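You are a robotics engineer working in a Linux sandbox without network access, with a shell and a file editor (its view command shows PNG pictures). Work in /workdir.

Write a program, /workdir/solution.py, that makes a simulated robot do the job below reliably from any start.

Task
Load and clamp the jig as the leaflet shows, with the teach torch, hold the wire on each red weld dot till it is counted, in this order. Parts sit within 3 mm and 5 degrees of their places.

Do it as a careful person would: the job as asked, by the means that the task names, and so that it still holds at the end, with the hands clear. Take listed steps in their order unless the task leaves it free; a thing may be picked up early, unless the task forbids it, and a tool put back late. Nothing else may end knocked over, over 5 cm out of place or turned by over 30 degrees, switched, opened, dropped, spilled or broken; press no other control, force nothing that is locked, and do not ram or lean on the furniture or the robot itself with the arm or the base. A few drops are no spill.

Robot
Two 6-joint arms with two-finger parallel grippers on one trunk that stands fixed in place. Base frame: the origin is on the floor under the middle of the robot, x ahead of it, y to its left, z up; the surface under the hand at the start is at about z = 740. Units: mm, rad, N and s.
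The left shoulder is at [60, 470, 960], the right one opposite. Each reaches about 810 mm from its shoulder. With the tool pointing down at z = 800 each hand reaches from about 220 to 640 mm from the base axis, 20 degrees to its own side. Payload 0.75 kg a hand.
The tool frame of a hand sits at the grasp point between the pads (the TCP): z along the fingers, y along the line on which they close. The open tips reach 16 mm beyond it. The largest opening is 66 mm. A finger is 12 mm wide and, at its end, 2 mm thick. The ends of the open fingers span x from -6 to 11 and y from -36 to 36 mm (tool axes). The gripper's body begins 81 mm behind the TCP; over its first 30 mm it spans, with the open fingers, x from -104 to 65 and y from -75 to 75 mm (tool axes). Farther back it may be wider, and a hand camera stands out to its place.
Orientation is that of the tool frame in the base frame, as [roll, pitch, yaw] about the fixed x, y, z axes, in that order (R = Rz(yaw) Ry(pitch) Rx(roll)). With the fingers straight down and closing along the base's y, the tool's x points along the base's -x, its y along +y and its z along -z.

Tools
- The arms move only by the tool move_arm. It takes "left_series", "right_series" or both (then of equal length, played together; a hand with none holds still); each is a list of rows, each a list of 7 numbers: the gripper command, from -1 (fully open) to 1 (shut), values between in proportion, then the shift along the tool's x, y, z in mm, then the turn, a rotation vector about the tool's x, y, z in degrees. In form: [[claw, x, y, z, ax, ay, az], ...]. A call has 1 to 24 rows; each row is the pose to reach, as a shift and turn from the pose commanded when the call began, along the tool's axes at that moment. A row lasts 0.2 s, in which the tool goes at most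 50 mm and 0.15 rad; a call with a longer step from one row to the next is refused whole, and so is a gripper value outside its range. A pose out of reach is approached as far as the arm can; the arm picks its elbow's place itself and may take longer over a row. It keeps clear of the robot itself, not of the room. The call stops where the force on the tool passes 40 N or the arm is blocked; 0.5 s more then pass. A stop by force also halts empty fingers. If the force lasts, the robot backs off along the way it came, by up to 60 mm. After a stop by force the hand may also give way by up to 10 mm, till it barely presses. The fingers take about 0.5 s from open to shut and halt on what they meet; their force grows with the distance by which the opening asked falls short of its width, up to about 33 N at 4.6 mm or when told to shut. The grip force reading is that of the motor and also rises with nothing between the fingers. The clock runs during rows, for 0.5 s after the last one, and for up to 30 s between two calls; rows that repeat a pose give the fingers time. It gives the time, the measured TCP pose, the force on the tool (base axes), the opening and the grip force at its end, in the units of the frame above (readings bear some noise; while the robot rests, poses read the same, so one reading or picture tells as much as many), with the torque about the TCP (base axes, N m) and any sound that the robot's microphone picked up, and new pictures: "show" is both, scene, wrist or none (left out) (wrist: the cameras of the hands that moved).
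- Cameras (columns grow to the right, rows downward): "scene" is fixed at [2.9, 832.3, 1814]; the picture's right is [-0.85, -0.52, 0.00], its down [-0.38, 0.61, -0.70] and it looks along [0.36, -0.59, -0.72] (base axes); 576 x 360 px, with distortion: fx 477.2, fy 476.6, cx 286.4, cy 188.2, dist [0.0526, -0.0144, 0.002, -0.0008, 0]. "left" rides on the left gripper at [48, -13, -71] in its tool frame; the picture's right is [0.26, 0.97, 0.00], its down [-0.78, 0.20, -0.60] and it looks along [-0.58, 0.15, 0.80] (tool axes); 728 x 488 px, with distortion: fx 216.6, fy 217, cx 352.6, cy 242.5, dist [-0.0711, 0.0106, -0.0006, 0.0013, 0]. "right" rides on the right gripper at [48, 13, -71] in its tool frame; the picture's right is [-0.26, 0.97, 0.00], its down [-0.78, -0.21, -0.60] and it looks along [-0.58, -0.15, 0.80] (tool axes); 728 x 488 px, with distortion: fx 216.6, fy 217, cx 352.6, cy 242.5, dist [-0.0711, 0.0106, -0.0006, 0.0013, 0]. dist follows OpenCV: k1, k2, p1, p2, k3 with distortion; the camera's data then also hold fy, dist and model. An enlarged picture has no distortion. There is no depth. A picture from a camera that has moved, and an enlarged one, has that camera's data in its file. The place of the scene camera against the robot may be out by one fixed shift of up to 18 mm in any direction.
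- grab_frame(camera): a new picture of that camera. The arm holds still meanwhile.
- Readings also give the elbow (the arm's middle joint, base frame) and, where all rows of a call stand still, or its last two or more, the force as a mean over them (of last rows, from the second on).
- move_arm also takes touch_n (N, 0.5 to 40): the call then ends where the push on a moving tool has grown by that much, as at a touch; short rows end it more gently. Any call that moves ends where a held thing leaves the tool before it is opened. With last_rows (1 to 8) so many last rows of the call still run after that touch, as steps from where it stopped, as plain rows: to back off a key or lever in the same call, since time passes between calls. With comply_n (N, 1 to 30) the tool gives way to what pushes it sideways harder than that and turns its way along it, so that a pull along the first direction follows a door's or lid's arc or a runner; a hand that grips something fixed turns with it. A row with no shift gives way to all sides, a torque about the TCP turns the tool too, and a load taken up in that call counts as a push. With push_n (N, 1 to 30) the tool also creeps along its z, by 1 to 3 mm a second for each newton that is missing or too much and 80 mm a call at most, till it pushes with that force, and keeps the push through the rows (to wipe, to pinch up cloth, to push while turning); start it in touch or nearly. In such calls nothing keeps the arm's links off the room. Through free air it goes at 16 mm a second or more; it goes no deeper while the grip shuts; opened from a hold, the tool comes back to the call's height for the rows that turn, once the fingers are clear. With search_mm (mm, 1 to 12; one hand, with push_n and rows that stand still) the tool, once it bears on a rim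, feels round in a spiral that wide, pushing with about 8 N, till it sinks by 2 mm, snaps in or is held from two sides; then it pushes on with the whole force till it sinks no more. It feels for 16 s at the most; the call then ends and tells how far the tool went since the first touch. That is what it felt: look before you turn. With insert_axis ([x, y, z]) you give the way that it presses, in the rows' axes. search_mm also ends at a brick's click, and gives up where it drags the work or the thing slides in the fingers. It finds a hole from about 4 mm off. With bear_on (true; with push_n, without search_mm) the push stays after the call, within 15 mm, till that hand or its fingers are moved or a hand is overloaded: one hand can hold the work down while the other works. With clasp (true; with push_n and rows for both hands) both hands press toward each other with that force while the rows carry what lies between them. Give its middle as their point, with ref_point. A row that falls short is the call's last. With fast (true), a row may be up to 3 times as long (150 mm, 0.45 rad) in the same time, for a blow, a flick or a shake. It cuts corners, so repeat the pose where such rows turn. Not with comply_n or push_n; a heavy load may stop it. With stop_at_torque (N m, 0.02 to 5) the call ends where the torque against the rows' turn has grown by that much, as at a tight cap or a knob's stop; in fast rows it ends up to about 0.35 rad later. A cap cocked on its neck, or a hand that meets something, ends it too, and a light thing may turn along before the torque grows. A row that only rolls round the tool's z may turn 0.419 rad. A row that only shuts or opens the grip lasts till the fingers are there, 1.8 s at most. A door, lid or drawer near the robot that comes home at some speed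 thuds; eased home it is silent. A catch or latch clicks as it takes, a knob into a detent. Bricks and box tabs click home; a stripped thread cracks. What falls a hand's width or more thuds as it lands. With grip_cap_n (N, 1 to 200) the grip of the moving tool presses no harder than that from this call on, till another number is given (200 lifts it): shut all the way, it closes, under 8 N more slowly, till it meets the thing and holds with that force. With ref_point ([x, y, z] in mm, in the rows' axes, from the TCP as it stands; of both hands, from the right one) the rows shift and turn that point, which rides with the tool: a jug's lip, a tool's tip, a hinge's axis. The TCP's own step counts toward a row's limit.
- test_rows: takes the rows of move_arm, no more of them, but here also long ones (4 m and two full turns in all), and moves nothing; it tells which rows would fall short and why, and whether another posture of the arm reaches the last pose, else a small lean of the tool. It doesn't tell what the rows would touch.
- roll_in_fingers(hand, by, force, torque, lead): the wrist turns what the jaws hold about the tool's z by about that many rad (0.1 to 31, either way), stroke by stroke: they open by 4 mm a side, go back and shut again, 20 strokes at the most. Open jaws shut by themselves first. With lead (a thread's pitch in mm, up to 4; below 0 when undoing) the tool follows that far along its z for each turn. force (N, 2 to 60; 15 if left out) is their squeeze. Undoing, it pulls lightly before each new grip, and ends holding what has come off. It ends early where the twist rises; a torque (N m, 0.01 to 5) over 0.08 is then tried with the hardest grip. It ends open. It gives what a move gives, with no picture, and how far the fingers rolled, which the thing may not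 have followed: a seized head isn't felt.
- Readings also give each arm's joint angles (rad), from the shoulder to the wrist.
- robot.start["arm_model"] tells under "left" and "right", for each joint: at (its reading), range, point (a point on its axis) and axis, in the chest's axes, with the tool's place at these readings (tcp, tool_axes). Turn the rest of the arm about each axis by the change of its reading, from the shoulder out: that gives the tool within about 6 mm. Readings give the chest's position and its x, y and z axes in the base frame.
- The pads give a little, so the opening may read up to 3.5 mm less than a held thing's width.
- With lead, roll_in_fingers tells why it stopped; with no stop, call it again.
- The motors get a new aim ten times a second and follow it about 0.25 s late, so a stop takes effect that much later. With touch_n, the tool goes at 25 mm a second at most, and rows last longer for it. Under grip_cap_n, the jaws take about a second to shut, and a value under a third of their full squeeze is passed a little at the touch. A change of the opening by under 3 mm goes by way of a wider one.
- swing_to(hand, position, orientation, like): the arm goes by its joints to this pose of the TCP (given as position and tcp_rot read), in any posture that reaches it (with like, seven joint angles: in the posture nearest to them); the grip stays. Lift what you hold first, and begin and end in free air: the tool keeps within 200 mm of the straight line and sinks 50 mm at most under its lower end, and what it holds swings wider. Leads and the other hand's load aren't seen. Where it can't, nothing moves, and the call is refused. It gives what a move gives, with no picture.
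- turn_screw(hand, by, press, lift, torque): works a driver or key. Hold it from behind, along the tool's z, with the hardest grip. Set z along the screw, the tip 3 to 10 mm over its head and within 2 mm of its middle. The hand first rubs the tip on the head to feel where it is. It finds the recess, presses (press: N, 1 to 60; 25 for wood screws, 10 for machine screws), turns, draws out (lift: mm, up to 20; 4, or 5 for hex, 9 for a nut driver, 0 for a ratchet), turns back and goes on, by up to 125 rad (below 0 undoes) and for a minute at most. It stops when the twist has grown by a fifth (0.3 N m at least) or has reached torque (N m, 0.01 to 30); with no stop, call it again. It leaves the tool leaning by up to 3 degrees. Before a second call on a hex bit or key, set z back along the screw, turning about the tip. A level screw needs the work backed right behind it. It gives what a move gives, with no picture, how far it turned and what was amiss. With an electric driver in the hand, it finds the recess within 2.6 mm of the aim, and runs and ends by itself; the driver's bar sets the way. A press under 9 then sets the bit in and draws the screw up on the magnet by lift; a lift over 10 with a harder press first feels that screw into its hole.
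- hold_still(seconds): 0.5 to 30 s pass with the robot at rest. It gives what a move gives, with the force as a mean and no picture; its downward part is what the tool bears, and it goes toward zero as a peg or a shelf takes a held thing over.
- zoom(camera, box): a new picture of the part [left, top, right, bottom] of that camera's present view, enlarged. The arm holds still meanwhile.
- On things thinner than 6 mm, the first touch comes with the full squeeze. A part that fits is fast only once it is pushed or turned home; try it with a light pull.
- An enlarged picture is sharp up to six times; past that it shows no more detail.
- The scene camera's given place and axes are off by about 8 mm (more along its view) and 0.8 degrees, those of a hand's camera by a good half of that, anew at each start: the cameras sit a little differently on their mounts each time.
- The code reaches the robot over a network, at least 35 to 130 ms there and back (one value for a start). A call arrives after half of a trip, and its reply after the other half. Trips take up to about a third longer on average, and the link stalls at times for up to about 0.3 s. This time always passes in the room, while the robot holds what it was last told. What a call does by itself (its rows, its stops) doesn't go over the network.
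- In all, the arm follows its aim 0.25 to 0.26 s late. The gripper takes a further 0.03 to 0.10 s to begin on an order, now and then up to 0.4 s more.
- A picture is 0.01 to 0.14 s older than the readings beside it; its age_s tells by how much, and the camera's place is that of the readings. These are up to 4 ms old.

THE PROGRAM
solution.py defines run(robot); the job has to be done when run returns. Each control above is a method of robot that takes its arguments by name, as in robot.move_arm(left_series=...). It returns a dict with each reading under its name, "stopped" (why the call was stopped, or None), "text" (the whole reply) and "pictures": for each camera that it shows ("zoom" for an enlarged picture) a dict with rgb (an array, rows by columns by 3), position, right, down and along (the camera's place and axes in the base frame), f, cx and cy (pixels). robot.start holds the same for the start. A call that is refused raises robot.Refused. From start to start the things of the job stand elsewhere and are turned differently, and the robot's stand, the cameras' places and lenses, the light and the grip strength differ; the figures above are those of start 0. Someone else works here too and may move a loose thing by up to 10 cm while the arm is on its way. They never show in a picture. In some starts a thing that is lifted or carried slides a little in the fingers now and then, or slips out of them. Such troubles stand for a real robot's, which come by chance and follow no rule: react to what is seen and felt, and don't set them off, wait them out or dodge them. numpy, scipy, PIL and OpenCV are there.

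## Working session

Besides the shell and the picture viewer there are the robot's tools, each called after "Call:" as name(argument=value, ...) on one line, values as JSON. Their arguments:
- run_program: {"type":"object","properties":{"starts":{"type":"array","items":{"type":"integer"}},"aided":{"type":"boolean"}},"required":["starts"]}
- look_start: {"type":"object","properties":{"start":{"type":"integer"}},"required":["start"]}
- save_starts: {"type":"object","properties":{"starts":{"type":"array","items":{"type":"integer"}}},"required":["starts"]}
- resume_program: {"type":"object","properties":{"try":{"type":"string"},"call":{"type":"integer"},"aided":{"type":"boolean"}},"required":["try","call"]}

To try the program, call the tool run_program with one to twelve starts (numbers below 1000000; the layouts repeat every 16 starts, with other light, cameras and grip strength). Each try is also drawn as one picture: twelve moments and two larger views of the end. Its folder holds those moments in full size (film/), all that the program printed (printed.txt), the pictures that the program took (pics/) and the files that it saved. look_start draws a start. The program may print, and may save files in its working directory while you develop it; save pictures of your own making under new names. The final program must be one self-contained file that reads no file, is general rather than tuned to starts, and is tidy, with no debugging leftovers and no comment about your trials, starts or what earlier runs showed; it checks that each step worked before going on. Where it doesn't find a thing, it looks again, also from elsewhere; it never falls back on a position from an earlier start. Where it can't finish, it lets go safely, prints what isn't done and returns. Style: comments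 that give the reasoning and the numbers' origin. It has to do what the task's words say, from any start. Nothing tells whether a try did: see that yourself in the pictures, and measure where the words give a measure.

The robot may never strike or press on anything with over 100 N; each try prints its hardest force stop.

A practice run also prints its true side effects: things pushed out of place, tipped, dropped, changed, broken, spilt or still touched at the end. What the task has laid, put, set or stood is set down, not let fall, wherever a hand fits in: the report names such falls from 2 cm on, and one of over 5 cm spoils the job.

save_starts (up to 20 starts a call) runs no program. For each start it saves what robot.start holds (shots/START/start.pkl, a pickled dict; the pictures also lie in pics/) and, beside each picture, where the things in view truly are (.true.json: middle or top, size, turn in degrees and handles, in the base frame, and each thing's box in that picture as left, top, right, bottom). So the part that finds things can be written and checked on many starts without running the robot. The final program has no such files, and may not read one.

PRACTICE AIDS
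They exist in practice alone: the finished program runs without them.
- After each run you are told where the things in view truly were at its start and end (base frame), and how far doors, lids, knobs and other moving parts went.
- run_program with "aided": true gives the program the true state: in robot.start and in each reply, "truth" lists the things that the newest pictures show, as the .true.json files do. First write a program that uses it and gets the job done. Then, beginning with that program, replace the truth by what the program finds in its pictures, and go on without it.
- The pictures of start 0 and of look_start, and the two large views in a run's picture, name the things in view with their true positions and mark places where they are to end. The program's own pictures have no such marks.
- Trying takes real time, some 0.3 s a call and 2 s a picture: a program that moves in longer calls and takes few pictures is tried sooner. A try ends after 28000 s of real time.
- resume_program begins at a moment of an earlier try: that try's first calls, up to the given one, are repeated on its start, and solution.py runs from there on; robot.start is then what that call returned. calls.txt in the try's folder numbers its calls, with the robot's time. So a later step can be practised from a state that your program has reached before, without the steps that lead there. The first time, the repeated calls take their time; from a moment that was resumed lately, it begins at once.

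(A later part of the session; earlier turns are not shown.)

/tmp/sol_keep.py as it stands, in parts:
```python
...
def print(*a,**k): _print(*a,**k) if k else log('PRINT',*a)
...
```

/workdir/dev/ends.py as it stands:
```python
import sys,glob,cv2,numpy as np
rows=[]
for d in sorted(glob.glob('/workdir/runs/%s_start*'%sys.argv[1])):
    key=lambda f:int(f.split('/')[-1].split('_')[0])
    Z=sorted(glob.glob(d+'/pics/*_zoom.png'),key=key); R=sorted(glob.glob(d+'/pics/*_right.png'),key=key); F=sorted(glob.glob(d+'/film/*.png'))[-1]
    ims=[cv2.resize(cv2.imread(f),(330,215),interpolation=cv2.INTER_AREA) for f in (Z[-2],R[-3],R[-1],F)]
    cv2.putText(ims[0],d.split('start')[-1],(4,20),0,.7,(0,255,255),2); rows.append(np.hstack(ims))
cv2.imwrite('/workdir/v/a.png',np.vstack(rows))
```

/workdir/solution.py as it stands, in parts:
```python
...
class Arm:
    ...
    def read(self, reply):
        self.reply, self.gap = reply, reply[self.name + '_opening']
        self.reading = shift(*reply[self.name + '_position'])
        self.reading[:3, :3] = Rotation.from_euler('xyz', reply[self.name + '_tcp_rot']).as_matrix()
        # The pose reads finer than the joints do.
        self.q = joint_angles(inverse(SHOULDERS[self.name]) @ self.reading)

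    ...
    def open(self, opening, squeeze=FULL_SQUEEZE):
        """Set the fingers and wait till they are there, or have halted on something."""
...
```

View /workdir/v/a.png

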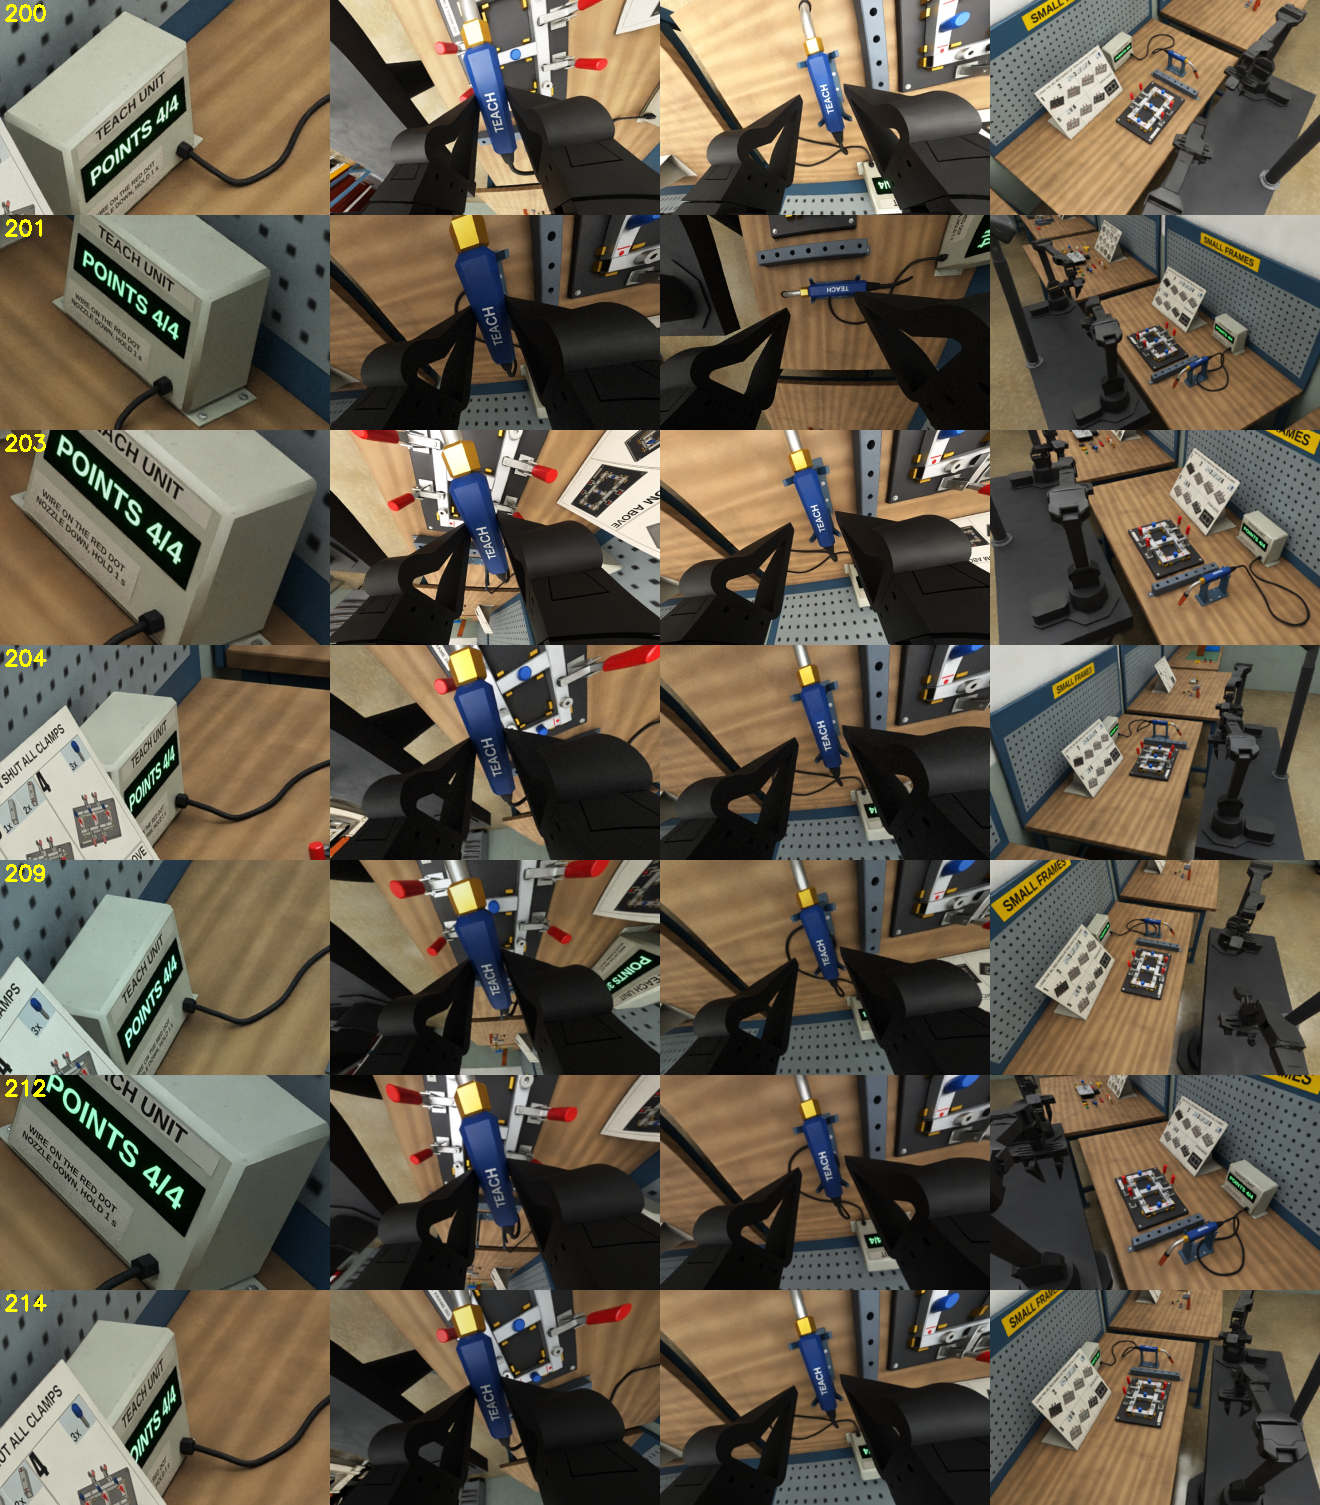

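```bash
cd /workdir; cat src/p1_geometry.py src/p2_models.py; sed -n '1,/^def sample_weights/p' src/p3_vision.py; python - <<'E'
import ast,re
t=open('solution.py').read(); m=ast.parse(t)
names=[n.name for n in ast.walk(m) if isinstance(n,(ast.FunctionDef,ast.ClassDef))]+[x.id for n in m.body if isinstance(n,ast.Assign) for tg in n.targets for x in ast.walk(tg) if isinstance(x,ast.Name)]
print('unused',[n for n in names if len(re.findall(r'\b%s\b'%n,t))<2])
print(re.findall(r'.*(?:\bopen\([\'"]|pickle|truth|imwrite|\bstart \d|\brun \d|trial).*',t))
E
```

```text
"""Load and clamp the weld jig, then teach its four weld dots with the torch.

The leaflet's order is: two rails, three cross tubes (marked ones at the ends, marks up),
three pins, four bushes, four clamps. The teach unit adds: wire on the dot, nozzle down, 1 s.

The arms' readings are degrees off, but the fits are half a millimetre. So all work is done in
the jig's frame: each hand picture is matched to a model of the jig, which calibrates the arm
as it goes, and each part is measured before it is gripped and again in the fingers.

Units are mm and degrees. A pose is a 4 x 4 matrix. The jig's frame has its origin on the floor
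under the middle of the plate, x away from the robot, y along the rails.
"""
import copy
import itertools

import cv2
import numpy as np
from scipy.optimize import least_squares
from scipy.spatial import ConvexHull
from scipy.spatial.transform import Rotation


# ------------------------------------------------------------------ poses and solids

def shift(x=0.0, y=0.0, z=0.0):
    """A pose, or an array of poses for arrays of numbers; so with turn."""
    T = np.zeros(np.broadcast(x, y, z).shape + (4, 4)) + np.eye(4)
    T[..., 0, 3], T[..., 1, 3], T[..., 2, 3] = x, y, z
    return T


def turn(axis, degrees):
    i, j = {'x': (1, 2), 'y': (2, 0), 'z': (0, 1)}[axis]
    T = np.zeros(np.shape(degrees) + (4, 4)) + np.eye(4)
    T[..., i, i] = T[..., j, j] = np.cos(np.radians(degrees))
    T[..., j, i] = np.sin(np.radians(degrees))
    T[..., i, j] = -T[..., j, i]
    return T


inverse = np.linalg.inv


def carry(T, points):
    return np.asarray(points, float) @ T[:3, :3].T + T[:3, 3]


def to_pose(step):
    """The pose of six numbers: a shift, then a rotation vector."""
    T = shift(*step[:3])
    T[:3, :3] = cv2.Rodrigues(np.radians(np.array(step[3:], float)))[0]
    return T


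def to_step(T):
    return np.r_[T[:3, 3], Rotation.from_matrix(T[:3, :3]).as_rotvec(degrees=True)]


def length(v):
    return np.linalg.norm(v, axis=-1)


def unit(v):
    return v / (length(v)[..., None] + 1e-12)


def heading(v):
    return np.degrees(np.arctan2(v[..., 1], v[..., 0]))


def tilt(v):
    """The angle of a unit vector from straight up."""
    return np.degrees(np.arccos(np.clip(v[..., 2], -1, 1)))


def combinations(*values):
    """One array for each list of values, which together run through all their combinations."""
    return np.array(np.meshgrid(*values, indexing='ij'), float).reshape(len(values), -1)


# A tone weighs red, green and blue so that a material stands above what is around it.
# Bare metal mirrors its surroundings and has no tone: any change of colour may be its edge.
METAL = (0, 0, 0)
BRASS = (0.6, 0.6, -1.2)
DARK = (-0.8, -0.5, -0.2)
BLUE = (-0.8, -0.3, 1.1)
RED = (0.9, -1.3, 0.3)
SLATE = (-1.0, -0.2, 0.7)
PALE = (-0.2, 0.3, 0.9)


class Solid:
    """A convex body: an obstacle, a thing that hides others and, given a tone, an outline.

    An outline is an array of samples along edges, each of five vectors: the point, the edge's
    direction, the normals of the two faces that meet there, and the tone.
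    """

    def __init__(self, corners, tone=None, spacing=5.0):
        corners = np.array(corners, float)
        hull = ConvexHull(corners)
        self.planes = np.unique(hull.equations.round(5) + 0.0, axis=0)
        samples = []
        for i, k in itertools.product(range(len(hull.simplices)), range(3)):
            j = hull.neighbors[i, k]
            one, other = hull.equations[[i, j], :3]
            if i < j and one @ other < 0.9999:
                a, b = corners[np.delete(hull.simplices[i], k)]
                n = max(1, round(length(b - a) / spacing))
                samples += [(a + (b - a) * (s + 0.5) / n, unit(b - a), one, other, tone or METAL)
                            for s in range(n)]
        samples = np.array(samples, float)
        self.outline = samples if tone else samples[:0]
        points = np.r_[corners, samples[:, 0]]
        self.points = points[np.unique(points // (0.8 * spacing), axis=0, return_index=True)[1]]
        self.low, self.high = corners.min(0), corners.max(0)

    def moved(self, T):
        new = copy.copy(self)
        new.points, new.planes = carry(T, self.points), self.planes @ inverse(T)
        new.low, new.high = new.points.min(0), new.points.max(0)
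        if len(self.outline):
            new.outline = carry_outline(T, self.outline)
        return new

    def distance(self, points):
        """Signed; too small beside corners, which errs on the safe side."""
        return (points @ self.planes[:, :3].T + self.planes[:, 3]).max(-1)

    def hides(self, points, eye):
        """Which points lie behind the body. It is shrunk a little so as not to hide itself."""
        rate = (points - eye) @ self.planes[:, :3].T + 1e-9
        cross = -(self.planes @ (*eye, 1) + 0.25) / rate
        return np.where(rate < 0, cross, 0).max(1, initial=0) < np.where(rate > 0, cross, 1).min(1, initial=1)


def moved(solids, T):
    return [solid.moved(T) for solid in solids]


def bounds(solids):
    return np.array([[solid.low, solid.high] for solid in solids]).reshape(-1, 2, 3).transpose(1, 0, 2)


def clearance(ones, others, enough=20.0):
    """The least gap between two sets of solids, or `enough` if it is wider."""
    lows, highs = bounds(others)
    for one in ones:
        for i in np.flatnonzero(np.maximum(lows - one.high, one.low - highs).max(1) < max(enough, 0)):
            enough = min(enough, one.distance(others[i].points).min(),
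                         others[i].distance(one.points).min())
    return enough


def carry_outline(T, outline):
    out = outline.copy()
    out[:, :4] = outline[:, :4] @ T[:3, :3].T
    out[:, 0] += T[:3, 3]
    return out


def outline_of(solids, marks=()):
    return np.concatenate([solid.outline for solid in solids] + list(marks))


def box(xs, ys, zs, tone=None, spacing=5.0):
    return Solid(combinations(xs, ys, zs).T, tone, spacing)


def circle(n):
    angles = np.arange(n) * 2 * np.pi / n
    return np.c_[np.cos(angles), np.sin(angles), np.zeros(n)]


def turned(profile, tone=None):
    """A body of revolution about z, from (radius, z) pairs."""
    return Solid(np.concatenate([circle(20) * r + (0, 0, z) for r, z in profile]), tone, 2.5)


def mark(points, outward, tone):
    """The outline of a patch in a level face. Both normals point up and a hair outward."""
    outward = points * 0 + outward
    up = outward * 0.01 + (0, 0, 1)
    return np.stack([points, np.cross((0, 0, 1), outward), up, up, points * 0 + tone], 1)


def ring(centre, radius, tone):
    outward = circle(max(16, int(3 * radius)))
    return mark(outward * radius + centre, outward, tone)


# ------------------------------------------------------------------ the bench and its parts
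# All sizes were measured from calibrated close-up pictures.

TABLE, PLATE, FRAME = 740.0, 756.0, 781.0  # heights of the bench, the plate and the loaded frame
QUADRANTS = [(-1, 1), (-1, -1), (1, 1), (1, -1)]


def brass_stop(across_y, face, behind, middle, span, quadrant):
    """A stop 0.6 mm off a part's side, whose upper 8 mm slope back by 4 mm to lead the part in."""
    profile = [(0, 0), (0, 5.5), (4.1, 13.6), (8.8, 13.6), (8.8, 0)]
    corners = np.array([(face + behind * depth, middle + end * span / 2, PLATE + height)
                        for depth, height in profile for end in (-1, 1)])
    return Solid(corners[:, [1, 0, 2] if across_y else [0, 1, 2]] * (*quadrant, 1), BRASS)


STOPS = [brass_stop(*stop, quadrant) for quadrant in QUADRANTS for stop in [
    (False, 70.6, 1, 110, 22), (False, 44.4, -1, 82, 16), (True, 130.6, 1, 57.5, 18),
    (True, 130.6, 1, 31, 12), (True, 104.4, -1, 31, 12), (True, 13.1, 1, 31, 12)]]
BENCH_TOP = box((-228, 480), (-690, 690), (700, TABLE), spacing=200)
JIG_PLATE = box((-121.1, 121.1), (-174, 174), (TABLE, PLATE), DARK, 8)
CLAMP_BASES = [solid for x, y in QUADRANTS for solid in (
    box((x * 85, x * 111.2), (y * 24.6, y * 59.4), (PLATE, 761.5), PALE),
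    box((x * 88, x * 108), (y * 31, y * 53), (761.5, 800)))]
TEACH_UNIT = box((364, 452), (-316, -89), (TABLE, 900), spacing=15)
RACK = box((-164, 144), (-252, -217), (TABLE, 780), SLATE, 8)
RACK_HOLES = [(45 * k - 10, -234.5, 780) for k in range(-3, 4)]
FIXED = [BENCH_TOP, JIG_PLATE, *STOPS, *CLAMP_BASES, TEACH_UNIT, RACK,
         box((-15, 115), (-375, -315), (TABLE, 745)),  # the torch's rest, and its two forks
         *[box((x - 4, x + 4), (-373, -317), (745, 862)) for x in (5, 100)]]
BOLTS = [(x * 107.9, y * 161.8, PLATE + 1) for x, y in QUADRANTS]
JIG_OUTLINE = outline_of(FIXED, [*[ring(hole, 6, DARK) for hole in RACK_HOLES],
                                 *[ring((0, y, PLATE), 5, DARK) for y in (-117.5, 0, 117.5)],
                                 *[ring(bolt, 6.4, PALE) for bolt in BOLTS]])


class Kind:
    """The shape of a movable thing.

    Its `spins` are the turns that leave it the same. Its `rests` are the poses in which it stays
    on the level z = 0, the upright one first.
    """

    def __init__(self, name, solids, marks=(), spins=(shift(),), rests=()):
        self.name, self.solids, self.spins = name, solids, np.array(spins)
        self.outline = outline_of(solids, marks)
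        self.points = np.concatenate([solid.points for solid in solids])
        self.low, self.high = self.points.min(0), self.points.max(0)
        self.corners = combinations(*zip(self.low, self.high)).T
        self.rests = [shift(z=-carry(T, self.points)[:, 2].min()) @ T for T in rests]


def patch(middle, half_x, half_y, tone):
    """The outline of a level rectangle."""
    xs, ys = np.arange(2 - half_x, half_x - 1, 2.5), np.arange(1.5 - half_y, half_y - 1, 1.5)
    return np.concatenate([part for side in (-1, 1) for part in (
        mark(combinations(xs, [side * half_y], [0]).T + middle, (0, side, 0), tone),
        mark(combinations([side * half_x], ys, [0]).T + middle, (side, 0, 0), tone))])


def bar_kind(name, half, holes, marks=()):
    """A 25 mm square tube. Its frame lies at its middle, x along it, z through its holes."""
    section = [(a * y, b * z) for y, z in ((12.5, 10.5), (10.5, 12.5)) for a, b in QUADRANTS]
    body = Solid([(x, y, z) for x in (-half, half) for y, z in section], METAL, 3)
    rolls = turn('x', [0, 90, 180, 270])
    faces = [carry_outline(roll, patch((0, 0, 12.5), half, 10.5, PALE)) for roll in rolls]
    faces += [carry_outline(roll, ring((x, 0, 12.5), radius, DARK)) for roll in rolls[::2] for x, radius in holes]
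    spins = [turn('z', yaw) @ turn('x', roll) for roll in ([0] if marks else [0, 180]) for yaw in (0, 180)]
    return Kind(name, [body], [*faces, *marks], spins, [*rolls, *turn('y', [-90, 90])])


def peg_kind(name, head, stem, marks, lying):
    """Its frame lies under its head, z up its axis. It stands, lies, or stands on its head."""
    return Kind(name, [head, stem], marks, turn('z', np.arange(0, 360, 12)), turn('y', [0, lying, 180]))


DOT = 40.5  # from the middle of a marked tube
RAIL = bar_kind('rail', 130, [(-82, 6.3), (82, 6.3)])
PLAIN = bar_kind('plain tube', 44.5, [(0, 5.3)])
MARKED = bar_kind('marked tube', 44.5, [(0, 5.3)], [ring((x, 0, 12.5), 3.5, RED) for x in (-DOT, DOT)]
                  + [patch((x, 0, 12.5), 1, 9, RED) for x in (-33, 33)])
PIN = peg_kind('pin', turned([(8, 0), (10, 2), (10, 19), (8, 21)], BLUE),
               turned([(3.5, -37), (5, -34), (5, 0)], METAL), [ring((0, 0, 21), 8, PALE)], 82)
BUSH = peg_kind('bush', turned([(9, 0), (10, 1.2), (10, 11.6), (9.6, 12)], METAL),
                turned([(4.7, -24), (6, -22), (6, 0)], METAL),
                [ring((0, 0, 12), 9.7, PALE), ring((0, 0, 12), 3.8, METAL)], 80)
TUBES = (PLAIN, MARKED)
BARS, PEGS = (RAIL, *TUBES), (PIN, BUSH)

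# The parts' places in the leaflet's order, far ones first so that no hand reaches over a part.
SLOTS = [*[(RAIL, shift(x, 0, PLATE + 12.5) @ turn('z', 90)) for x in (57.5, -57.5)],
         *[(kind, shift(0, y, PLATE + 12.5)) for kind, y in ((MARKED, 117.5), (PLAIN, 0), (MARKED, -117.5))],
         *[(PIN, shift(0, y, FRAME)) for y in (117.5, 0, -117.5)],
         *[(BUSH, shift(x, y, FRAME)) for y in (82, -82) for x in (57.5, -57.5)]]
PEG_HOLES = np.array(RACK_HOLES + [slot[:3, 3] for kind, slot in SLOTS if kind in PEGS])

# The leaflet is a board that leans back, behind the jig. Its frame lies at the middle of its foot.
LEAFLET = Kind('leaflet', [
    Solid([(x + thick, y, z) for x, z in ((0, 3), (146, 265)) for thick in (0, 2) for y in (-210, 210)], PALE, 12),
    Solid([(x, y, z) for x, z in ((5, 0), (150, 260), (195, 0)) for y in (-208, 208)], spacing=20)])

# A clamp's lever is one rigid L. Its frame lies at the pivot, x along the bar; when shut, z is up.
LEVER = Kind('clamp', [
    *moved([turned([(8.25, 27), (8.25, 65.4)], RED), box((-4, 4), (-6, 6), (0, 27))], turn('y', -7)),
    box((-6, 47), (-6, 6), (-5, 6)), turned([(6.5, -11), (6.5, -5), (4, 9)]).moved(shift(x=40.5))])
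LEVER_OPEN = 100


def lever_pose(quadrant, angle):
    x, y = quadrant
    return shift(98 * x, 42 * y, 792) @ turn('z', 90 + 90 * x) @ turn('y', -angle)


# The torch's frame lies in its handle, x toward the cable. The wire's z points back up the nozzle.
TORCH_AT_REST = shift(40, -345, 858)
WIRE = shift(-153.5, 0, -99) @ turn('y', 30)
NOZZLE = Kind('nozzle', [turned([(1, 0), (1, 14)]), turned([(6.6, 13.5), (8.9, 30.5), (8.9, 59.5)], RED),
                         turned([(9.3, 59.5), (9.3, 66)], DARK)])
TORCH = Kind('torch', [
    Solid([(15 + end * x, a * y, b * z) for x, y, z in ((60, 8, 9), (54, 14, 9), (54, 8, 15))
           for end in (-1, 1) for a, b in QUADRANTS], BLUE, 3),
    Solid([(x, y, z) for x in (-61, -46) for y, z, _ in circle(6) * 12.2], BRASS, 2),
    turned([(11.6, 75), (6.4, 103.5)], DARK).moved(turn('y', 90)),
    *moved(NOZZLE.solids, WIRE),
    Solid([(x, y, z) for y in (-6, 6) for x, z in (
        (-61, 6), (-61, -6), (-86, 3), (-108, -12), (-126, -39), (-115, -45))])])


class Thing:
    """A movable thing where it is believed to be."""

    def __init__(self, kind, pose):
        self.kind = kind
        self.done = False  # whether it sits in its place
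        self.troubles = 0  # how many tries to take it up have failed where it is
        self.put(pose)

    def put(self, pose):
        self.pose, self.place = pose, pose[:3, 3]
        self.solids = moved(self.kind.solids, pose)
        # An upright peg's stem may be down a hole, and the solids around it have no holes.
        self.bulk = self.solids[:1] if self.kind in PEGS and pose[2, 2] > 0.9 else self.solids


# The hand, in the tool's frame. A finger's y counts from half the opening.
FINGER_TIPS = np.array([3.5, 0, 16])
FINGER = Solid([(x, y, z) for z, xs, ys in [
    (16.3, (-1.5, 8.4), (0, 1.8)), (-25, (-16, 17), (4, 19.6)), (-55, (-26, 32), (5, 26)),
    (-81, (-26, 30), (5, 26))] for x in xs for y in ys])
FINGER_END = Solid([(x, y, z) for z, xs, ys in [
    (16.8, (-1.5, 8.44), (0.08, 1.84)), (-25, (-15.95, 16.95), (3.96, 19.63))]
    for x in xs for y in ys], DARK, 1.5)
HAND_BODY = [box((-22, 22), (-77, 77), (-111, -81), spacing=10),  # the fingers' slide
             box((-32, 32), (-32, 32), (-235, -111), spacing=15),
             box((-112, -32), (-25, 25), (-135, -88), spacing=10),  # a bracket
             box((22, 68), (-26, 26), (-110, -73), spacing=10)]  # the camera


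def finger_pair(finger, opening):
    return [finger.moved(np.diag([1, side, 1, 1]) @ shift(y=opening / 2)) for side in (-1, 1)]


def hand_solids(opening):
    return finger_pair(FINGER, opening) + HAND_BODY


# ------------------------------------------------------------------ pictures

def sample(image, pixels):
    x, y = np.moveaxis(np.array(pixels, np.float32, ndmin=3), 2, 0)
    values = cv2.remap(image, x, y, cv2.INTER_LINEAR, borderMode=cv2.BORDER_REPLICATE)
    return values.reshape(pixels.shape[:-1] + image.shape[2:])


class View:
    """A picture, its camera's pose, and the solids of the hand that stand in its way."""

    def __init__(self, picture):
        self.rgb = np.asarray(picture['rgb'], np.float32)
        self.size = np.array(self.rgb.shape[1::-1])
        self.focal = np.array([picture['f'], picture.get('fy', picture['f'])])
        self.middle = np.array([picture['cx'], picture['cy']]) - 0.5  # given from the pixel's corner
        self.dist = np.array(picture.get('dist', np.zeros(5)), float)
        self.pose = shift(*picture['position'])
        axes = np.array([picture['right'], picture['down'], picture['along']]).T
        self.pose[:3, :3] = Rotation.from_matrix(axes).as_matrix()
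        self.hand, self.gradients = [], {}

    @property
    def eye(self):
        return self.pose[:3, 3]

    def project(self, points):
        seen = carry(inverse(self.pose), points)
        x, y = (np.clip(seen[..., k] / np.maximum(seen[..., 2], 1e-3), -9, 9) for k in (0, 1))
        k1, k2, p1, p2, k3 = self.dist
        r2 = x * x + y * y
        gain = 1 + r2 * (k1 + r2 * (k2 + r2 * k3))
        bent = np.stack([x * gain + 2 * p1 * x * y + p2 * (r2 + 2 * x * x),
                         y * gain + 2 * p2 * x * y + p1 * (r2 + 2 * y * y)], -1)
        return bent * self.focal + self.middle

    def rays(self, pixels):
        flat = ((np.array(pixels, float) - self.middle) / self.focal).reshape(-1, 1, 2)
        flat = cv2.undistortPointsIter(flat, np.eye(3), self.dist, None, None, (3, 40, 1e-7))
        return unit(np.c_[flat[:, 0], np.ones(len(flat))]) @ self.pose[:3, :3].T

    def on_level(self, pixels, z):
        rays = self.rays(pixels)
        return self.eye + rays * ((z - self.eye[2]) / np.minimum(rays[:, 2], -1e-3))[:, None]

    def frames(self, points):
        pixels = self.project(points)
        return ((pixels > 3) & (pixels < self.size - 4)).all(-1)

    def shows(self, points, solids):
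        shown, solids = self.frames(points), self.hand + solids
        lows, highs = bounds(solids)
        # Only a sight line through the sphere about a solid needs a closer look.
        offsets, radii = (lows + highs) / 2 - self.eye, length(highs - lows) / 2
        near = (offsets @ unit(points - self.eye).T) ** 2 > (length(offsets) ** 2 - radii ** 2)[:, None]
        for i in np.flatnonzero(near.any(1)):
            doubtful = shown & near[i]
            shown[doubtful] = ~solids[i].hides(points[doubtful], self.eye)
        return shown

    def contour(self, outline, solids):
        """The samples that this camera sees as a silhouette or as a ring, about 2 px apart."""
        sight = unit(self.eye - outline[:, 0])
        one, other = (outline[:, 2] * sight).sum(1), (outline[:, 3] * sight).sum(1)
        lit = (outline[:, 4] != PALE).any(1) | (outline[:, 2, 2] > 0.6)  # metal is pale only from above
        outline = outline[(one * other < 0) | ((one == other) & (one > 0.15) & lit)]
        outline = outline[self.shows(outline[:, 0], solids)]
        cells = (self.project(outline[:, 0]) / 2).astype(int)
        return outline[np.unique(cells, axis=0, return_index=True)[1]]

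    def linearise(self, contour, about):
        """Pixels, outward normals, and how the pixels move with a step of the frame `about`."""
        points = contour[:, 0]
        pixels = self.project(points)
        slope = np.stack([self.project(points + e * 0.01) - pixels for e in np.eye(3)], -1) * 100
        normals = unit(np.einsum('nij,nj->ni', slope, contour[:, 1]))[:, ::-1] * (1, -1)
        outward = np.einsum('nij,nj->ni', slope, contour[:, 2] + contour[:, 3])
        flat = (contour[:, 2] == contour[:, 3]).all(1)
        outward[flat] = np.einsum('nij,nj->ni', slope, np.cross(contour[:, 1], contour[:, 2]))[flat]
        normals *= np.sign((normals * outward).sum(1))[:, None]
        axes, arms = about[:3, :3].T, points - about[:3, 3]
        motion = [arms * 0 + a for a in axes] + [np.radians(np.cross(a, arms)) for a in axes]
        return pixels, normals, slope @ np.stack(motion, -1)

    def support(self, pixels, normals, tones, blur):
        """From -1 to 1: whether edges run as these normals say. Grain and clutter give 0 on average."""
        if blur not in self.gradients:
            smooth = cv2.GaussianBlur(self.rgb, (0, 0), blur) * 1.25 * np.hypot(blur, 1)  # a step's height
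            self.gradients[blur] = [cv2.Sobel(smooth.astype(np.float32), -1, k, 1 - k, ksize=1) for k in (1, 0)]
        right, down = (sample(gradient, pixels) for gradient in self.gradients[blur])
        (x, y), tones = np.float32(normals.T[..., None]), np.float32(tones)
        across = np.maximum(edge_strength(-right * x - down * y, tones), 0) ** 2
        along = edge_strength(right * y - down * x, tones) ** 2
        return (across - along) / (across + along + 14 ** 2)


def edge_strength(fall, tones):
    """How strongly a fall of colour, from inside to outside, speaks for an edge of these tones."""
    change = 1.2 * np.einsum('...i,...i', fall, fall) - 0.3 * fall.sum(-1) ** 2  # glints have no hue
    return np.where(tones.any(-1), np.einsum('...i,...i', fall, tones), np.sqrt(abs(change)))


class Match:
    """A fitted step, what the picture says of it, and how well the picture's edges support it."""

    def __init__(self, step=np.zeros(6), contour=np.zeros((0, 5, 3)), support=(), information=np.zeros((6, 6))):
        self.step, self.contour, self.support, self.information = step, contour, support, information
        weights = sample_weights(contour)
        self.share = weights @ support / (weights.sum() + 1)
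        # Even a wrong outline can be pushed about till a third of it is supported.
        self.evidence = np.sum(support - 0.4 * weights) if len(contour) else -np.inf


def sample_weights(contour):
unused []
['def search(view, contour, about, spread, trials):', '    while np.prod(2 * np.round(3 * sizes / pitch) + 1) > trials:']
```

Call:
run_program(starts=[202,205,206,207,208,210,213])

```text
start 202: the program ran to its end; ended at 1334 s after 714 calls; force stops 0; side effects: none; picture: runs/026_start202/film.png
truly, at the start (base frame, mm): long frame rail middle [413.0, 328.0, 752.0], turned 176.0 degrees; long frame rail middle [500.0, 419.0, 752.0], turned -7.0 degrees; marked cross tube middle [582.0, 548.0, 752.0], turned 147.0 degrees; plain cross tube middle [379.0, 536.0, 752.0], turned -8.0 degrees; marked cross tube middle [290.0, 439.0, 752.0], turned 83.0 degrees; weld bush middle [483.0, 6.0, 774.0], turned -50.0 degrees; weld bush middle [486.0, 54.0, 774.0], turned 66.0 degrees; weld bush middle [495.0, 191.0, 774.0], turned -92.0 degrees; locating pin middle [541.0, -178.0, 769.0], turned -98.0 degrees; locating pin middle [597.0, 4.0, 769.0], turned -119.0 degrees; locating pin middle [625.0, -59.0, 769.0], turned 62.0 degrees; teach torch middle [445.0, -235.0, 816.0], turned -180.0 degrees; small weld jig middle [430.0, 110.0, 770.0], turned -90.0 degrees; second jig toggle clamp middle [308.0, 68.0, 795.0], turned to 100.0 degrees (shut 0.0, open 100.0); first jig toggle clamp middle [308.0, 152.0, 795.0], turned to 100.0 degrees (shut 0.0, open 100.0); fourth jig toggle clamp middle [552.0, 68.0, 795.0], turned to 100.0 degrees (shut 0.0, open 100.0)
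truly, at the end (base frame, mm): long frame rail middle [488.0, 110.0, 768.0], turned -90.0 degrees; long frame rail middle [372.0, 111.0, 768.0], turned -90.0 degrees; marked cross tube middle [430.0, -7.0, 768.0], turned 0.0 degrees; plain cross tube middle [430.0, 111.0, 768.0], turned 0.0 degrees; marked cross tube middle [431.0, 228.0, 768.0], turned 0.0 degrees; weld bush middle [372.0, 28.0, 775.0], turned -115.0 degrees; weld bush middle [488.0, 27.0, 775.0], turned -30.0 degrees; weld bush middle [488.0, 192.0, 775.0], turned -86.0 degrees; weld bush middle [372.0, 193.0, 775.0], turned -83.0 degrees; locating pin middle [430.0, -7.0, 773.0], turned 54.0 degrees; locating pin middle [430.0, 228.0, 773.0], turned -11.0 degrees; locating pin middle [430.0, 110.0, 773.0], turned 85.0 degrees; teach torch middle [446.0, -235.0, 816.0], turned -179.0 degrees; small weld jig middle [430.0, 110.0, 770.0], turned -90.0 degrees; first jig toggle clamp middle [339.0, 152.0, 815.0], turned to -0.0 degrees (shut 0.0, open 100.0); second jig toggle clamp middle [339.0, 68.0, 815.0], turned to -0.0 degrees (shut 0.0, open 100.0)
truly, parts that move: second jig toggle clamp turns from 0 (shut) to 100 (open) degrees: 100 at the start, -0 to 100 on the way, -0 at the end; first jig toggle clamp turns from 0 (shut) to 100 (open) degrees: 100 at the start, -0 to 100 on the way, -0 at the end; fourth jig toggle clamp turns from 0 (shut) to 100 (open) degrees: 100 at the start, -0 to 100 on the way, -0 at the end; third jig toggle clamp turns from 0 (shut) to 100 (open) degrees: 100 at the start, -0 to 100 on the way, -0 at the end
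Trying again: the marked tube is not where it was.
Trying again: the bush cannot be set down.
The jig is loaded and clamped, and all four dots are counted.

start 205: the program ran to its end; ended at 1189 s after 689 calls; force stops 0; side effects: none; picture: runs/026_start205/film.png
truly, at the start (base frame, mm): long frame rail middle [523.0, 283.0, 752.0], turned -173.0 degrees; long frame rail middle [450.0, 382.0, 752.0], turned -5.0 degrees; marked cross tube middle [295.0, 220.0, 752.0], turned 110.0 degrees; plain cross tube middle [648.0, 409.0, 752.0], turned -161.0 degrees; marked cross tube middle [348.0, 476.0, 752.0], turned -89.0 degrees; weld bush middle [648.0, -141.0, 749.0], turned 0.0 degrees; weld bush middle [342.0, -85.0, 758.0], turned 43.0 degrees; weld bush middle [556.0, -87.0, 774.0], turned 83.0 degrees; weld bush middle [426.0, -233.0, 758.0], turned -168.0 degrees; locating pin middle [648.0, -331.0, 769.0], turned 30.0 degrees; locating pin middle [642.0, -90.0, 769.0], turned -151.0 degrees; locating pin middle [460.0, -344.0, 769.0], turned -50.0 degrees; teach torch middle [495.0, -285.0, 816.0], turned -180.0 degrees; small weld jig middle [480.0, 60.0, 770.0], turned -90.0 degrees; first jig toggle clamp middle [358.0, 102.0, 795.0], turned to 100.0 degrees (shut 0.0, open 100.0); second jig toggle clamp middle [358.0, 18.0, 795.0], turned to 100.0 degrees (shut 0.0, open 100.0)
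truly, at the end (base frame, mm): long frame rail middle [538.0, 59.0, 768.0], turned 90.0 degrees; long frame rail middle [422.0, 59.0, 768.0], turned -90.0 degrees; marked cross tube middle [480.0, 178.0, 768.0], turned 180.0 degrees; plain cross tube middle [480.0, 60.0, 768.0], turned 180.0 degrees; marked cross tube middle [480.0, -58.0, 768.0], turned 180.0 degrees; weld bush middle [422.0, -22.0, 775.0], turned -20.0 degrees; weld bush middle [422.0, 141.0, 775.0], turned -90.0 degrees; weld bush middle [538.0, 141.0, 775.0], turned 161.0 degrees; weld bush middle [538.0, -23.0, 775.0], turned -26.0 degrees; locating pin middle [480.0, -58.0, 773.0], turned 60.0 degrees; locating pin middle [480.0, 178.0, 773.0], turned 98.0 degrees; locating pin middle [480.0, 60.0, 773.0], turned -92.0 degrees; teach torch middle [495.0, -286.0, 816.0], turned -178.0 degrees; small weld jig middle [480.0, 60.0, 770.0], turned -90.0 degrees; first jig toggle clamp middle [389.0, 102.0, 815.0], turned to -0.0 degrees (shut 0.0, open 100.0); second jig toggle clamp middle [389.0, 18.0, 815.0], turned to 0.0 degrees (shut 0.0, open 100.0)
truly, parts that move: first jig toggle clamp turns from 0 (shut) to 100 (open) degrees: 100 at the start, -0 to 100 on the way, -0 at the end; second jig toggle clamp turns from 0 (shut) to 100 (open) degrees: 100 at the start, -0 to 100 on the way, 0 at the end; fourth jig toggle clamp turns from 0 (shut) to 100 (open) degrees: 100 at the start, -0 to 100 on the way, -0 at the end; third jig toggle clamp turns from 0 (shut) to 100 (open) degrees: 100 at the start, -0 to 100 on the way, -0 at the end
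Trying again: the rail is not where it was.
The jig is loaded and clamped, and all four dots are counted.

start 206: the program ran to its end; ended at 1282 s after 725 calls; force stops 0; side effects: none; picture: runs/026_start206/film.png
truly, at the start (base frame, mm): long frame rail middle [580.0, 461.0, 752.0], turned -163.0 degrees; long frame rail middle [548.0, 321.0, 752.0], turned 171.0 degrees; marked cross tube middle [386.0, 470.0, 752.0], turned 135.0 degrees; plain cross tube middle [310.0, 194.0, 752.0], turned -56.0 degrees; marked cross tube middle [359.0, 325.0, 752.0], turned -140.0 degrees; weld bush middle [516.0, 53.0, 774.0], turned -45.0 degrees; weld bush middle [344.0, -77.0, 758.0], turned -180.0 degrees; weld bush middle [325.0, 49.0, 758.0], turned -48.0 degrees; weld bush middle [590.0, 67.0, 774.0], turned 61.0 degrees; locating pin middle [325.0, -234.0, 769.0], turned 102.0 degrees; locating pin middle [666.0, -41.0, 769.0], turned -123.0 degrees; teach torch middle [495.0, -285.0, 816.0], turned -180.0 degrees; small weld jig middle [480.0, 60.0, 770.0], turned -90.0 degrees; first jig toggle clamp middle [358.0, 102.0, 795.0], turned to 100.0 degrees (shut 0.0, open 100.0); second jig toggle clamp middle [358.0, 18.0, 795.0], turned to 100.0 degrees (shut 0.0, open 100.0); third jig toggle clamp middle [602.0, 102.0, 795.0], turned to 100.0 degrees (shut 0.0, open 100.0)
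truly, at the end (base frame, mm): long frame rail middle [422.0, 59.0, 768.0], turned 90.0 degrees; long frame rail middle [537.0, 60.0, 768.0], turned 90.0 degrees; marked cross tube middle [480.0, -58.0, 768.0], turned 0.0 degrees; plain cross tube middle [480.0, 60.0, 768.0], turned 180.0 degrees; marked cross tube middle [480.0, 177.0, 768.0], turned 180.0 degrees; weld bush middle [422.0, -23.0, 775.0], turned -3.0 degrees; weld bush middle [537.0, -23.0, 775.0], turned -146.0 degrees; weld bush middle [422.0, 141.0, 775.0], turned -48.0 degrees; weld bush middle [538.0, 141.0, 775.0], turned 49.0 degrees; locating pin middle [480.0, 60.0, 773.0], turned -124.0 degrees; locating pin middle [480.0, -58.0, 773.0], turned -39.0 degrees; locating pin middle [480.0, 178.0, 773.0], turned 95.0 degrees; teach torch middle [497.0, -284.0, 816.0], turned -179.0 degrees; small weld jig middle [480.0, 60.0, 770.0], turned -90.0 degrees; first jig toggle clamp middle [389.0, 102.0, 815.0], turned to -0.0 degrees (shut 0.0, open 100.0); second jig toggle clamp middle [389.0, 18.0, 815.0], turned to -0.0 degrees (shut 0.0, open 100.0)
truly, parts that move: first jig toggle clamp turns from 0 (shut) to 100 (open) degrees: 100 at the start, -0 to 100 on the way, -0 at the end; second jig toggle clamp turns from 0 (shut) to 100 (open) degrees: 100 at the start, -0 to 100 on the way, -0 at the end; third jig toggle clamp turns from 0 (shut) to 100 (open) degrees: 100 at the start, -0 to 100 on the way, -0 at the end; fourth jig toggle clamp turns from 0 (shut) to 100 (open) degrees: 100 at the start, -0 to 100 on the way, -0 at the end
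Trying again: the rail is not where it was.
Trying again: the rail slipped out of the fingers.
The jig is loaded and clamped, and all four dots are counted.

start 207: the program ran to its end; ended at 1269 s after 807 calls; force stops 0; side effects: none; picture: runs/026_start207/film.png
truly, at the start (base frame, mm): long frame rail middle [409.0, 84.0, 752.0], turned 177.0 degrees; long frame rail middle [512.0, 271.0, 752.0], turned 63.0 degrees; marked cross tube middle [316.0, 152.0, 752.0], turned 4.0 degrees; plain cross tube middle [313.0, 248.0, 752.0], turned 159.0 degrees; marked cross tube middle [603.0, -21.0, 752.0], turned 119.0 degrees; weld bush middle [485.0, -609.0, 758.0], turned -146.0 degrees; weld bush middle [617.0, -353.0, 758.0], turned -24.0 degrees; weld bush middle [458.0, -255.0, 774.0], turned 104.0 degrees; weld bush middle [375.0, -176.0, 774.0], turned 25.0 degrees; locating pin middle [658.0, -318.0, 769.0], turned -14.0 degrees; locating pin middle [359.0, -491.0, 769.0], turned -95.0 degrees; locating pin middle [603.0, -267.0, 769.0], turned 127.0 degrees; teach torch middle [445.0, -535.0, 816.0], turned -180.0 degrees; small weld jig middle [430.0, -190.0, 770.0], turned -90.0 degrees; first jig toggle clamp middle [308.0, -148.0, 795.0], turned to 100.0 degrees (shut 0.0, open 100.0); second jig toggle clamp middle [308.0, -232.0, 795.0], turned to 100.0 degrees (shut 0.0, open 100.0)
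truly, at the end (base frame, mm): long frame rail middle [488.0, -190.0, 768.0], turned 90.0 degrees; long frame rail middle [372.0, -190.0, 768.0], turned 90.0 degrees; marked cross tube middle [431.0, -308.0, 768.0], turned 0.0 degrees; plain cross tube middle [430.0, -190.0, 768.0], turned 180.0 degrees; marked cross tube middle [430.0, -72.0, 768.0], turned 0.0 degrees; weld bush middle [372.0, -273.0, 775.0], turned -4.0 degrees; weld bush middle [488.0, -273.0, 775.0], turned 151.0 degrees; weld bush middle [372.0, -109.0, 775.0], turned 103.0 degrees; weld bush middle [489.0, -108.0, 775.0], turned -77.0 degrees; locating pin middle [430.0, -190.0, 773.0], turned -138.0 degrees; locating pin middle [430.0, -307.0, 773.0], turned -115.0 degrees; locating pin middle [430.0, -72.0, 773.0], turned 141.0 degrees; teach torch middle [447.0, -536.0, 816.0], turned -179.0 degrees; small weld jig middle [430.0, -190.0, 770.0], turned -90.0 degrees; second jig toggle clamp middle [339.0, -232.0, 815.0], turned to -0.0 degrees (shut 0.0, open 100.0); first jig toggle clamp middle [339.0, -148.0, 815.0], turned to -0.0 degrees (shut 0.0, open 100.0)
truly, parts that move: first jig toggle clamp turns from 0 (shut) to 100 (open) degrees: 100 at the start, -0 to 100 on the way, -0 at the end; second jig toggle clamp turns from 0 (shut) to 100 (open) degrees: 100 at the start, -0 to 100 on the way, -0 at the end; third jig toggle clamp turns from 0 (shut) to 100 (open) degrees: 100 at the start, 0 to 100 on the way, 0 at the end; fourth jig toggle clamp turns from 0 (shut) to 100 (open) degrees: 100 at the start, 0 to 100 on the way, 0 at the end
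Trying again: the rail is not where it was.
The jig is loaded and clamped, and all four dots are counted.

start 208: the program ran to its end; ended at 1342 s after 744 calls; force stops 0; side effects: none; picture: runs/026_start208/film.png
truly, at the start (base frame, mm): long frame rail middle [646.0, 216.0, 752.0], turned -90.0 degrees; long frame rail middle [463.0, 341.0, 752.0], turned -78.0 degrees; marked cross tube middle [348.0, 248.0, 752.0], turned 48.0 degrees; plain cross tube middle [373.0, 371.0, 752.0], turned 76.0 degrees; marked cross tube middle [570.0, 405.0, 752.0], turned -43.0 degrees; weld bush middle [405.0, -86.0, 774.0], turned 90.0 degrees; weld bush middle [453.0, -456.0, 758.0], turned 53.0 degrees; weld bush middle [427.0, -127.0, 774.0], turned -12.0 degrees; weld bush middle [310.0, -319.0, 758.0], turned 92.0 degrees; locating pin middle [517.0, -456.0, 769.0], turned -117.0 degrees; locating pin middle [664.0, -200.0, 769.0], turned -30.0 degrees; locating pin middle [511.0, -237.0, 769.0], turned -41.0 degrees; teach torch middle [495.0, -385.0, 816.0], turned -180.0 degrees; small weld jig middle [480.0, -40.0, 770.0], turned -90.0 degrees; first jig toggle clamp middle [358.0, 2.0, 795.0], turned to 100.0 degrees (shut 0.0, open 100.0); second jig toggle clamp middle [358.0, -82.0, 795.0], turned to 100.0 degrees (shut 0.0, open 100.0)
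truly, at the end (base frame, mm): long frame rail middle [537.0, -40.0, 768.0], turned -90.0 degrees; long frame rail middle [422.0, -40.0, 768.0], turned -90.0 degrees; marked cross tube middle [480.0, 77.0, 768.0], turned 0.0 degrees; plain cross tube middle [480.0, -40.0, 768.0], turned 180.0 degrees; marked cross tube middle [480.0, -158.0, 768.0], turned 0.0 degrees; weld bush middle [422.0, 42.0, 775.0], turned -26.0 degrees; weld bush middle [423.0, -122.0, 775.0], turned 114.0 degrees; weld bush middle [538.0, 43.0, 775.0], turned 98.0 degrees; weld bush middle [537.0, -122.0, 775.0], turned -140.0 degrees; locating pin middle [480.0, -158.0, 773.0], turned 65.0 degrees; locating pin middle [480.0, -40.0, 773.0], turned 26.0 degrees; locating pin middle [480.0, 77.0, 773.0], turned 103.0 degrees; teach torch middle [496.0, -386.0, 816.0], turned 180.0 degrees; small weld jig middle [480.0, -40.0, 770.0], turned -90.0 degrees; second jig toggle clamp middle [389.0, -82.0, 815.0], turned to -0.0 degrees (shut 0.0, open 100.0); first jig toggle clamp middle [389.0, 2.0, 815.0], turned to -0.0 degrees (shut 0.0, open 100.0)
truly, parts that move: first jig toggle clamp turns from 0 (shut) to 100 (open) degrees: 100 at the start, -0 to 100 on the way, -0 at the end; second jig toggle clamp turns from 0 (shut) to 100 (open) degrees: 100 at the start, -0 to 100 on the way, -0 at the end; third jig toggle clamp turns from 0 (shut) to 100 (open) degrees: 100 at the start, -0 to 100 on the way, -0 at the end; fourth jig toggle clamp turns from 0 (shut) to 100 (open) degrees: 100 at the start, -0 to 100 on the way, -0 at the end
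Trying again: the marked tube slipped out of the fingers.
Trying again: the marked tube slipped out of the fingers.
The jig is loaded and clamped, and all four dots are counted.

start 210: the program ran to its end; ended at 1671 s after 933 calls; force stops 2, the hardest at 40 N; side effects: none; picture: runs/026_start210/film.png
truly, at the start (base frame, mm): long frame rail middle [469.0, 173.0, 752.0], turned 3.0 degrees; long frame rail middle [475.0, 224.0, 752.0], turned -1.0 degrees; marked cross tube middle [340.0, 368.0, 752.0], turned -144.0 degrees; plain cross tube middle [568.0, 362.0, 752.0], turned -30.0 degrees; marked cross tube middle [679.0, 225.0, 752.0], turned 72.0 degrees; weld bush middle [543.0, -77.0, 774.0], turned 95.0 degrees; weld bush middle [646.0, -129.0, 758.0], turned 176.0 degrees; weld bush middle [307.0, -133.0, 758.0], turned -107.0 degrees; weld bush middle [500.0, -323.0, 749.0], turned 161.0 degrees; locating pin middle [673.0, -173.0, 769.0], turned 102.0 degrees; locating pin middle [574.0, -470.0, 769.0], turned 129.0 degrees; locating pin middle [328.0, -434.0, 769.0], turned -172.0 degrees; teach torch middle [495.0, -385.0, 816.0], turned -180.0 degrees; small weld jig middle [480.0, -40.0, 770.0], turned -90.0 degrees; first jig toggle clamp middle [358.0, 2.0, 795.0], turned to 100.0 degrees (shut 0.0, open 100.0); second jig toggle clamp middle [358.0, -82.0, 795.0], turned to 100.0 degrees (shut 0.0, open 100.0)
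truly, at the end (base frame, mm): long frame rail middle [423.0, -40.0, 768.0], turned -90.0 degrees; long frame rail middle [538.0, -39.0, 768.0], turned -90.0 degrees; marked cross tube middle [481.0, -157.0, 768.0], turned 0.0 degrees; plain cross tube middle [480.0, -39.0, 768.0], turned 180.0 degrees; marked cross tube middle [480.0, 77.0, 768.0], turned -180.0 degrees; weld bush middle [538.0, -121.0, 775.0], turned 155.0 degrees; weld bush middle [538.0, 43.0, 775.0], turned 178.0 degrees; weld bush middle [423.0, 42.0, 775.0], turned -35.0 degrees; weld bush middle [423.0, -122.0, 775.0], turned -6.0 degrees; locating pin middle [480.0, 78.0, 773.0], turned 117.0 degrees; locating pin middle [480.0, -157.0, 773.0], turned -65.0 degrees; locating pin middle [480.0, -40.0, 773.0], turned 135.0 degrees; teach torch middle [497.0, -385.0, 816.0], turned -179.0 degrees; small weld jig middle [480.0, -40.0, 770.0], turned -90.0 degrees; second jig toggle clamp middle [389.0, -82.0, 815.0], turned to 0.0 degrees (shut 0.0, open 100.0); first jig toggle clamp middle [389.0, 2.0, 815.0], turned to -0.0 degrees (shut 0.0, open 100.0)
truly, parts that move: first jig toggle clamp turns from 0 (shut) to 100 (open) degrees: 100 at the start, -0 to 100 on the way, -0 at the end; second jig toggle clamp turns from 0 (shut) to 100 (open) degrees: 100 at the start, 0 to 100 on the way, 0 at the end; fourth jig toggle clamp turns from 0 (shut) to 100 (open) degrees: 100 at the start, -0 to 100 on the way, -0 at the end; third jig toggle clamp turns from 0 (shut) to 100 (open) degrees: 100 at the start, -0 to 100 on the way, -0 at the end
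Trying again: the left hand does not get to where it is sent.
Trying again: the left hand does not get to where it is sent.
Trying again: the left hand does not get to where it is sent.
The jig is loaded and clamped, and all four dots are counted.

start 213: the program ran to its end; ended at 1144 s after 654 calls; force stops 0; side effects: none; picture: runs/026_start213/film.png
truly, at the start (base frame, mm): long frame rail middle [457.0, 127.0, 752.0], turned -6.0 degrees; long frame rail middle [390.0, 187.0, 752.0], turned -1.0 degrees; marked cross tube middle [479.0, 287.0, 752.0], turned -15.0 degrees; plain cross tube middle [324.0, 325.0, 752.0], turned -16.0 degrees; marked cross tube middle [618.0, 257.0, 752.0], turned -77.0 degrees; weld bush middle [536.0, -473.0, 758.0], turned 7.0 degrees; weld bush middle [339.0, 20.0, 774.0], turned 135.0 degrees; weld bush middle [365.0, -236.0, 774.0], turned 65.0 degrees; weld bush middle [298.0, -196.0, 758.0], turned 173.0 degrees; locating pin middle [638.0, -309.0, 769.0], turned 20.0 degrees; locating pin middle [335.0, -541.0, 769.0], turned 180.0 degrees; locating pin middle [611.0, 21.0, 769.0], turned -156.0 degrees; teach torch middle [445.0, -435.0, 816.0], turned -180.0 degrees; small weld jig middle [430.0, -90.0, 770.0], turned -90.0 degrees; first jig toggle clamp middle [308.0, -48.0, 795.0], turned to 100.0 degrees (shut 0.0, open 100.0); second jig toggle clamp middle [308.0, -132.0, 795.0], turned to 100.0 degrees (shut 0.0, open 100.0)
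truly, at the end (base frame, mm): long frame rail middle [488.0, -90.0, 768.0], turned -90.0 degrees; long frame rail middle [372.0, -90.0, 768.0], turned 90.0 degrees; marked cross tube middle [430.0, 27.0, 768.0], turned 180.0 degrees; plain cross tube middle [430.0, -90.0, 768.0], turned 180.0 degrees; marked cross tube middle [431.0, -208.0, 768.0], turned -180.0 degrees; weld bush middle [373.0, -172.0, 775.0], turned 85.0 degrees; weld bush middle [487.0, -7.0, 775.0], turned -112.0 degrees; weld bush middle [487.0, -172.0, 775.0], turned 68.0 degrees; weld bush middle [372.0, -8.0, 775.0], turned -22.0 degrees; locating pin middle [430.0, -90.0, 773.0], turned 106.0 degrees; locating pin middle [430.0, -208.0, 773.0], turned -125.0 degrees; locating pin middle [430.0, 28.0, 773.0], turned 172.0 degrees; teach torch middle [447.0, -435.0, 816.0], turned -179.0 degrees; small weld jig middle [430.0, -90.0, 770.0], turned -90.0 degrees; second jig toggle clamp middle [339.0, -132.0, 815.0], turned to -0.0 degrees (shut 0.0, open 100.0); first jig toggle clamp middle [339.0, -48.0, 815.0], turned to -0.0 degrees (shut 0.0, open 100.0)
truly, parts that move: first jig toggle clamp turns from 0 (shut) to 100 (open) degrees: 100 at the start, -0 to 100 on the way, -0 at the end; second jig toggle clamp turns from 0 (shut) to 100 (open) degrees: 100 at the start, -0 to 100 on the way, -0 at the end; fourth jig toggle clamp turns from 0 (shut) to 100 (open) degrees: 100 at the start, 0.2 to 100 on the way, 0.2 at the end; third jig toggle clamp turns from 0 (shut) to 100 (open) degrees: 100 at the start, 0 to 100 on the way, -0 at the end
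The jig is loaded and clamped, and all four dots are counted.
```

```bash
cd /workdir/dev; python ends.py 026
```

```text
(no output)
```

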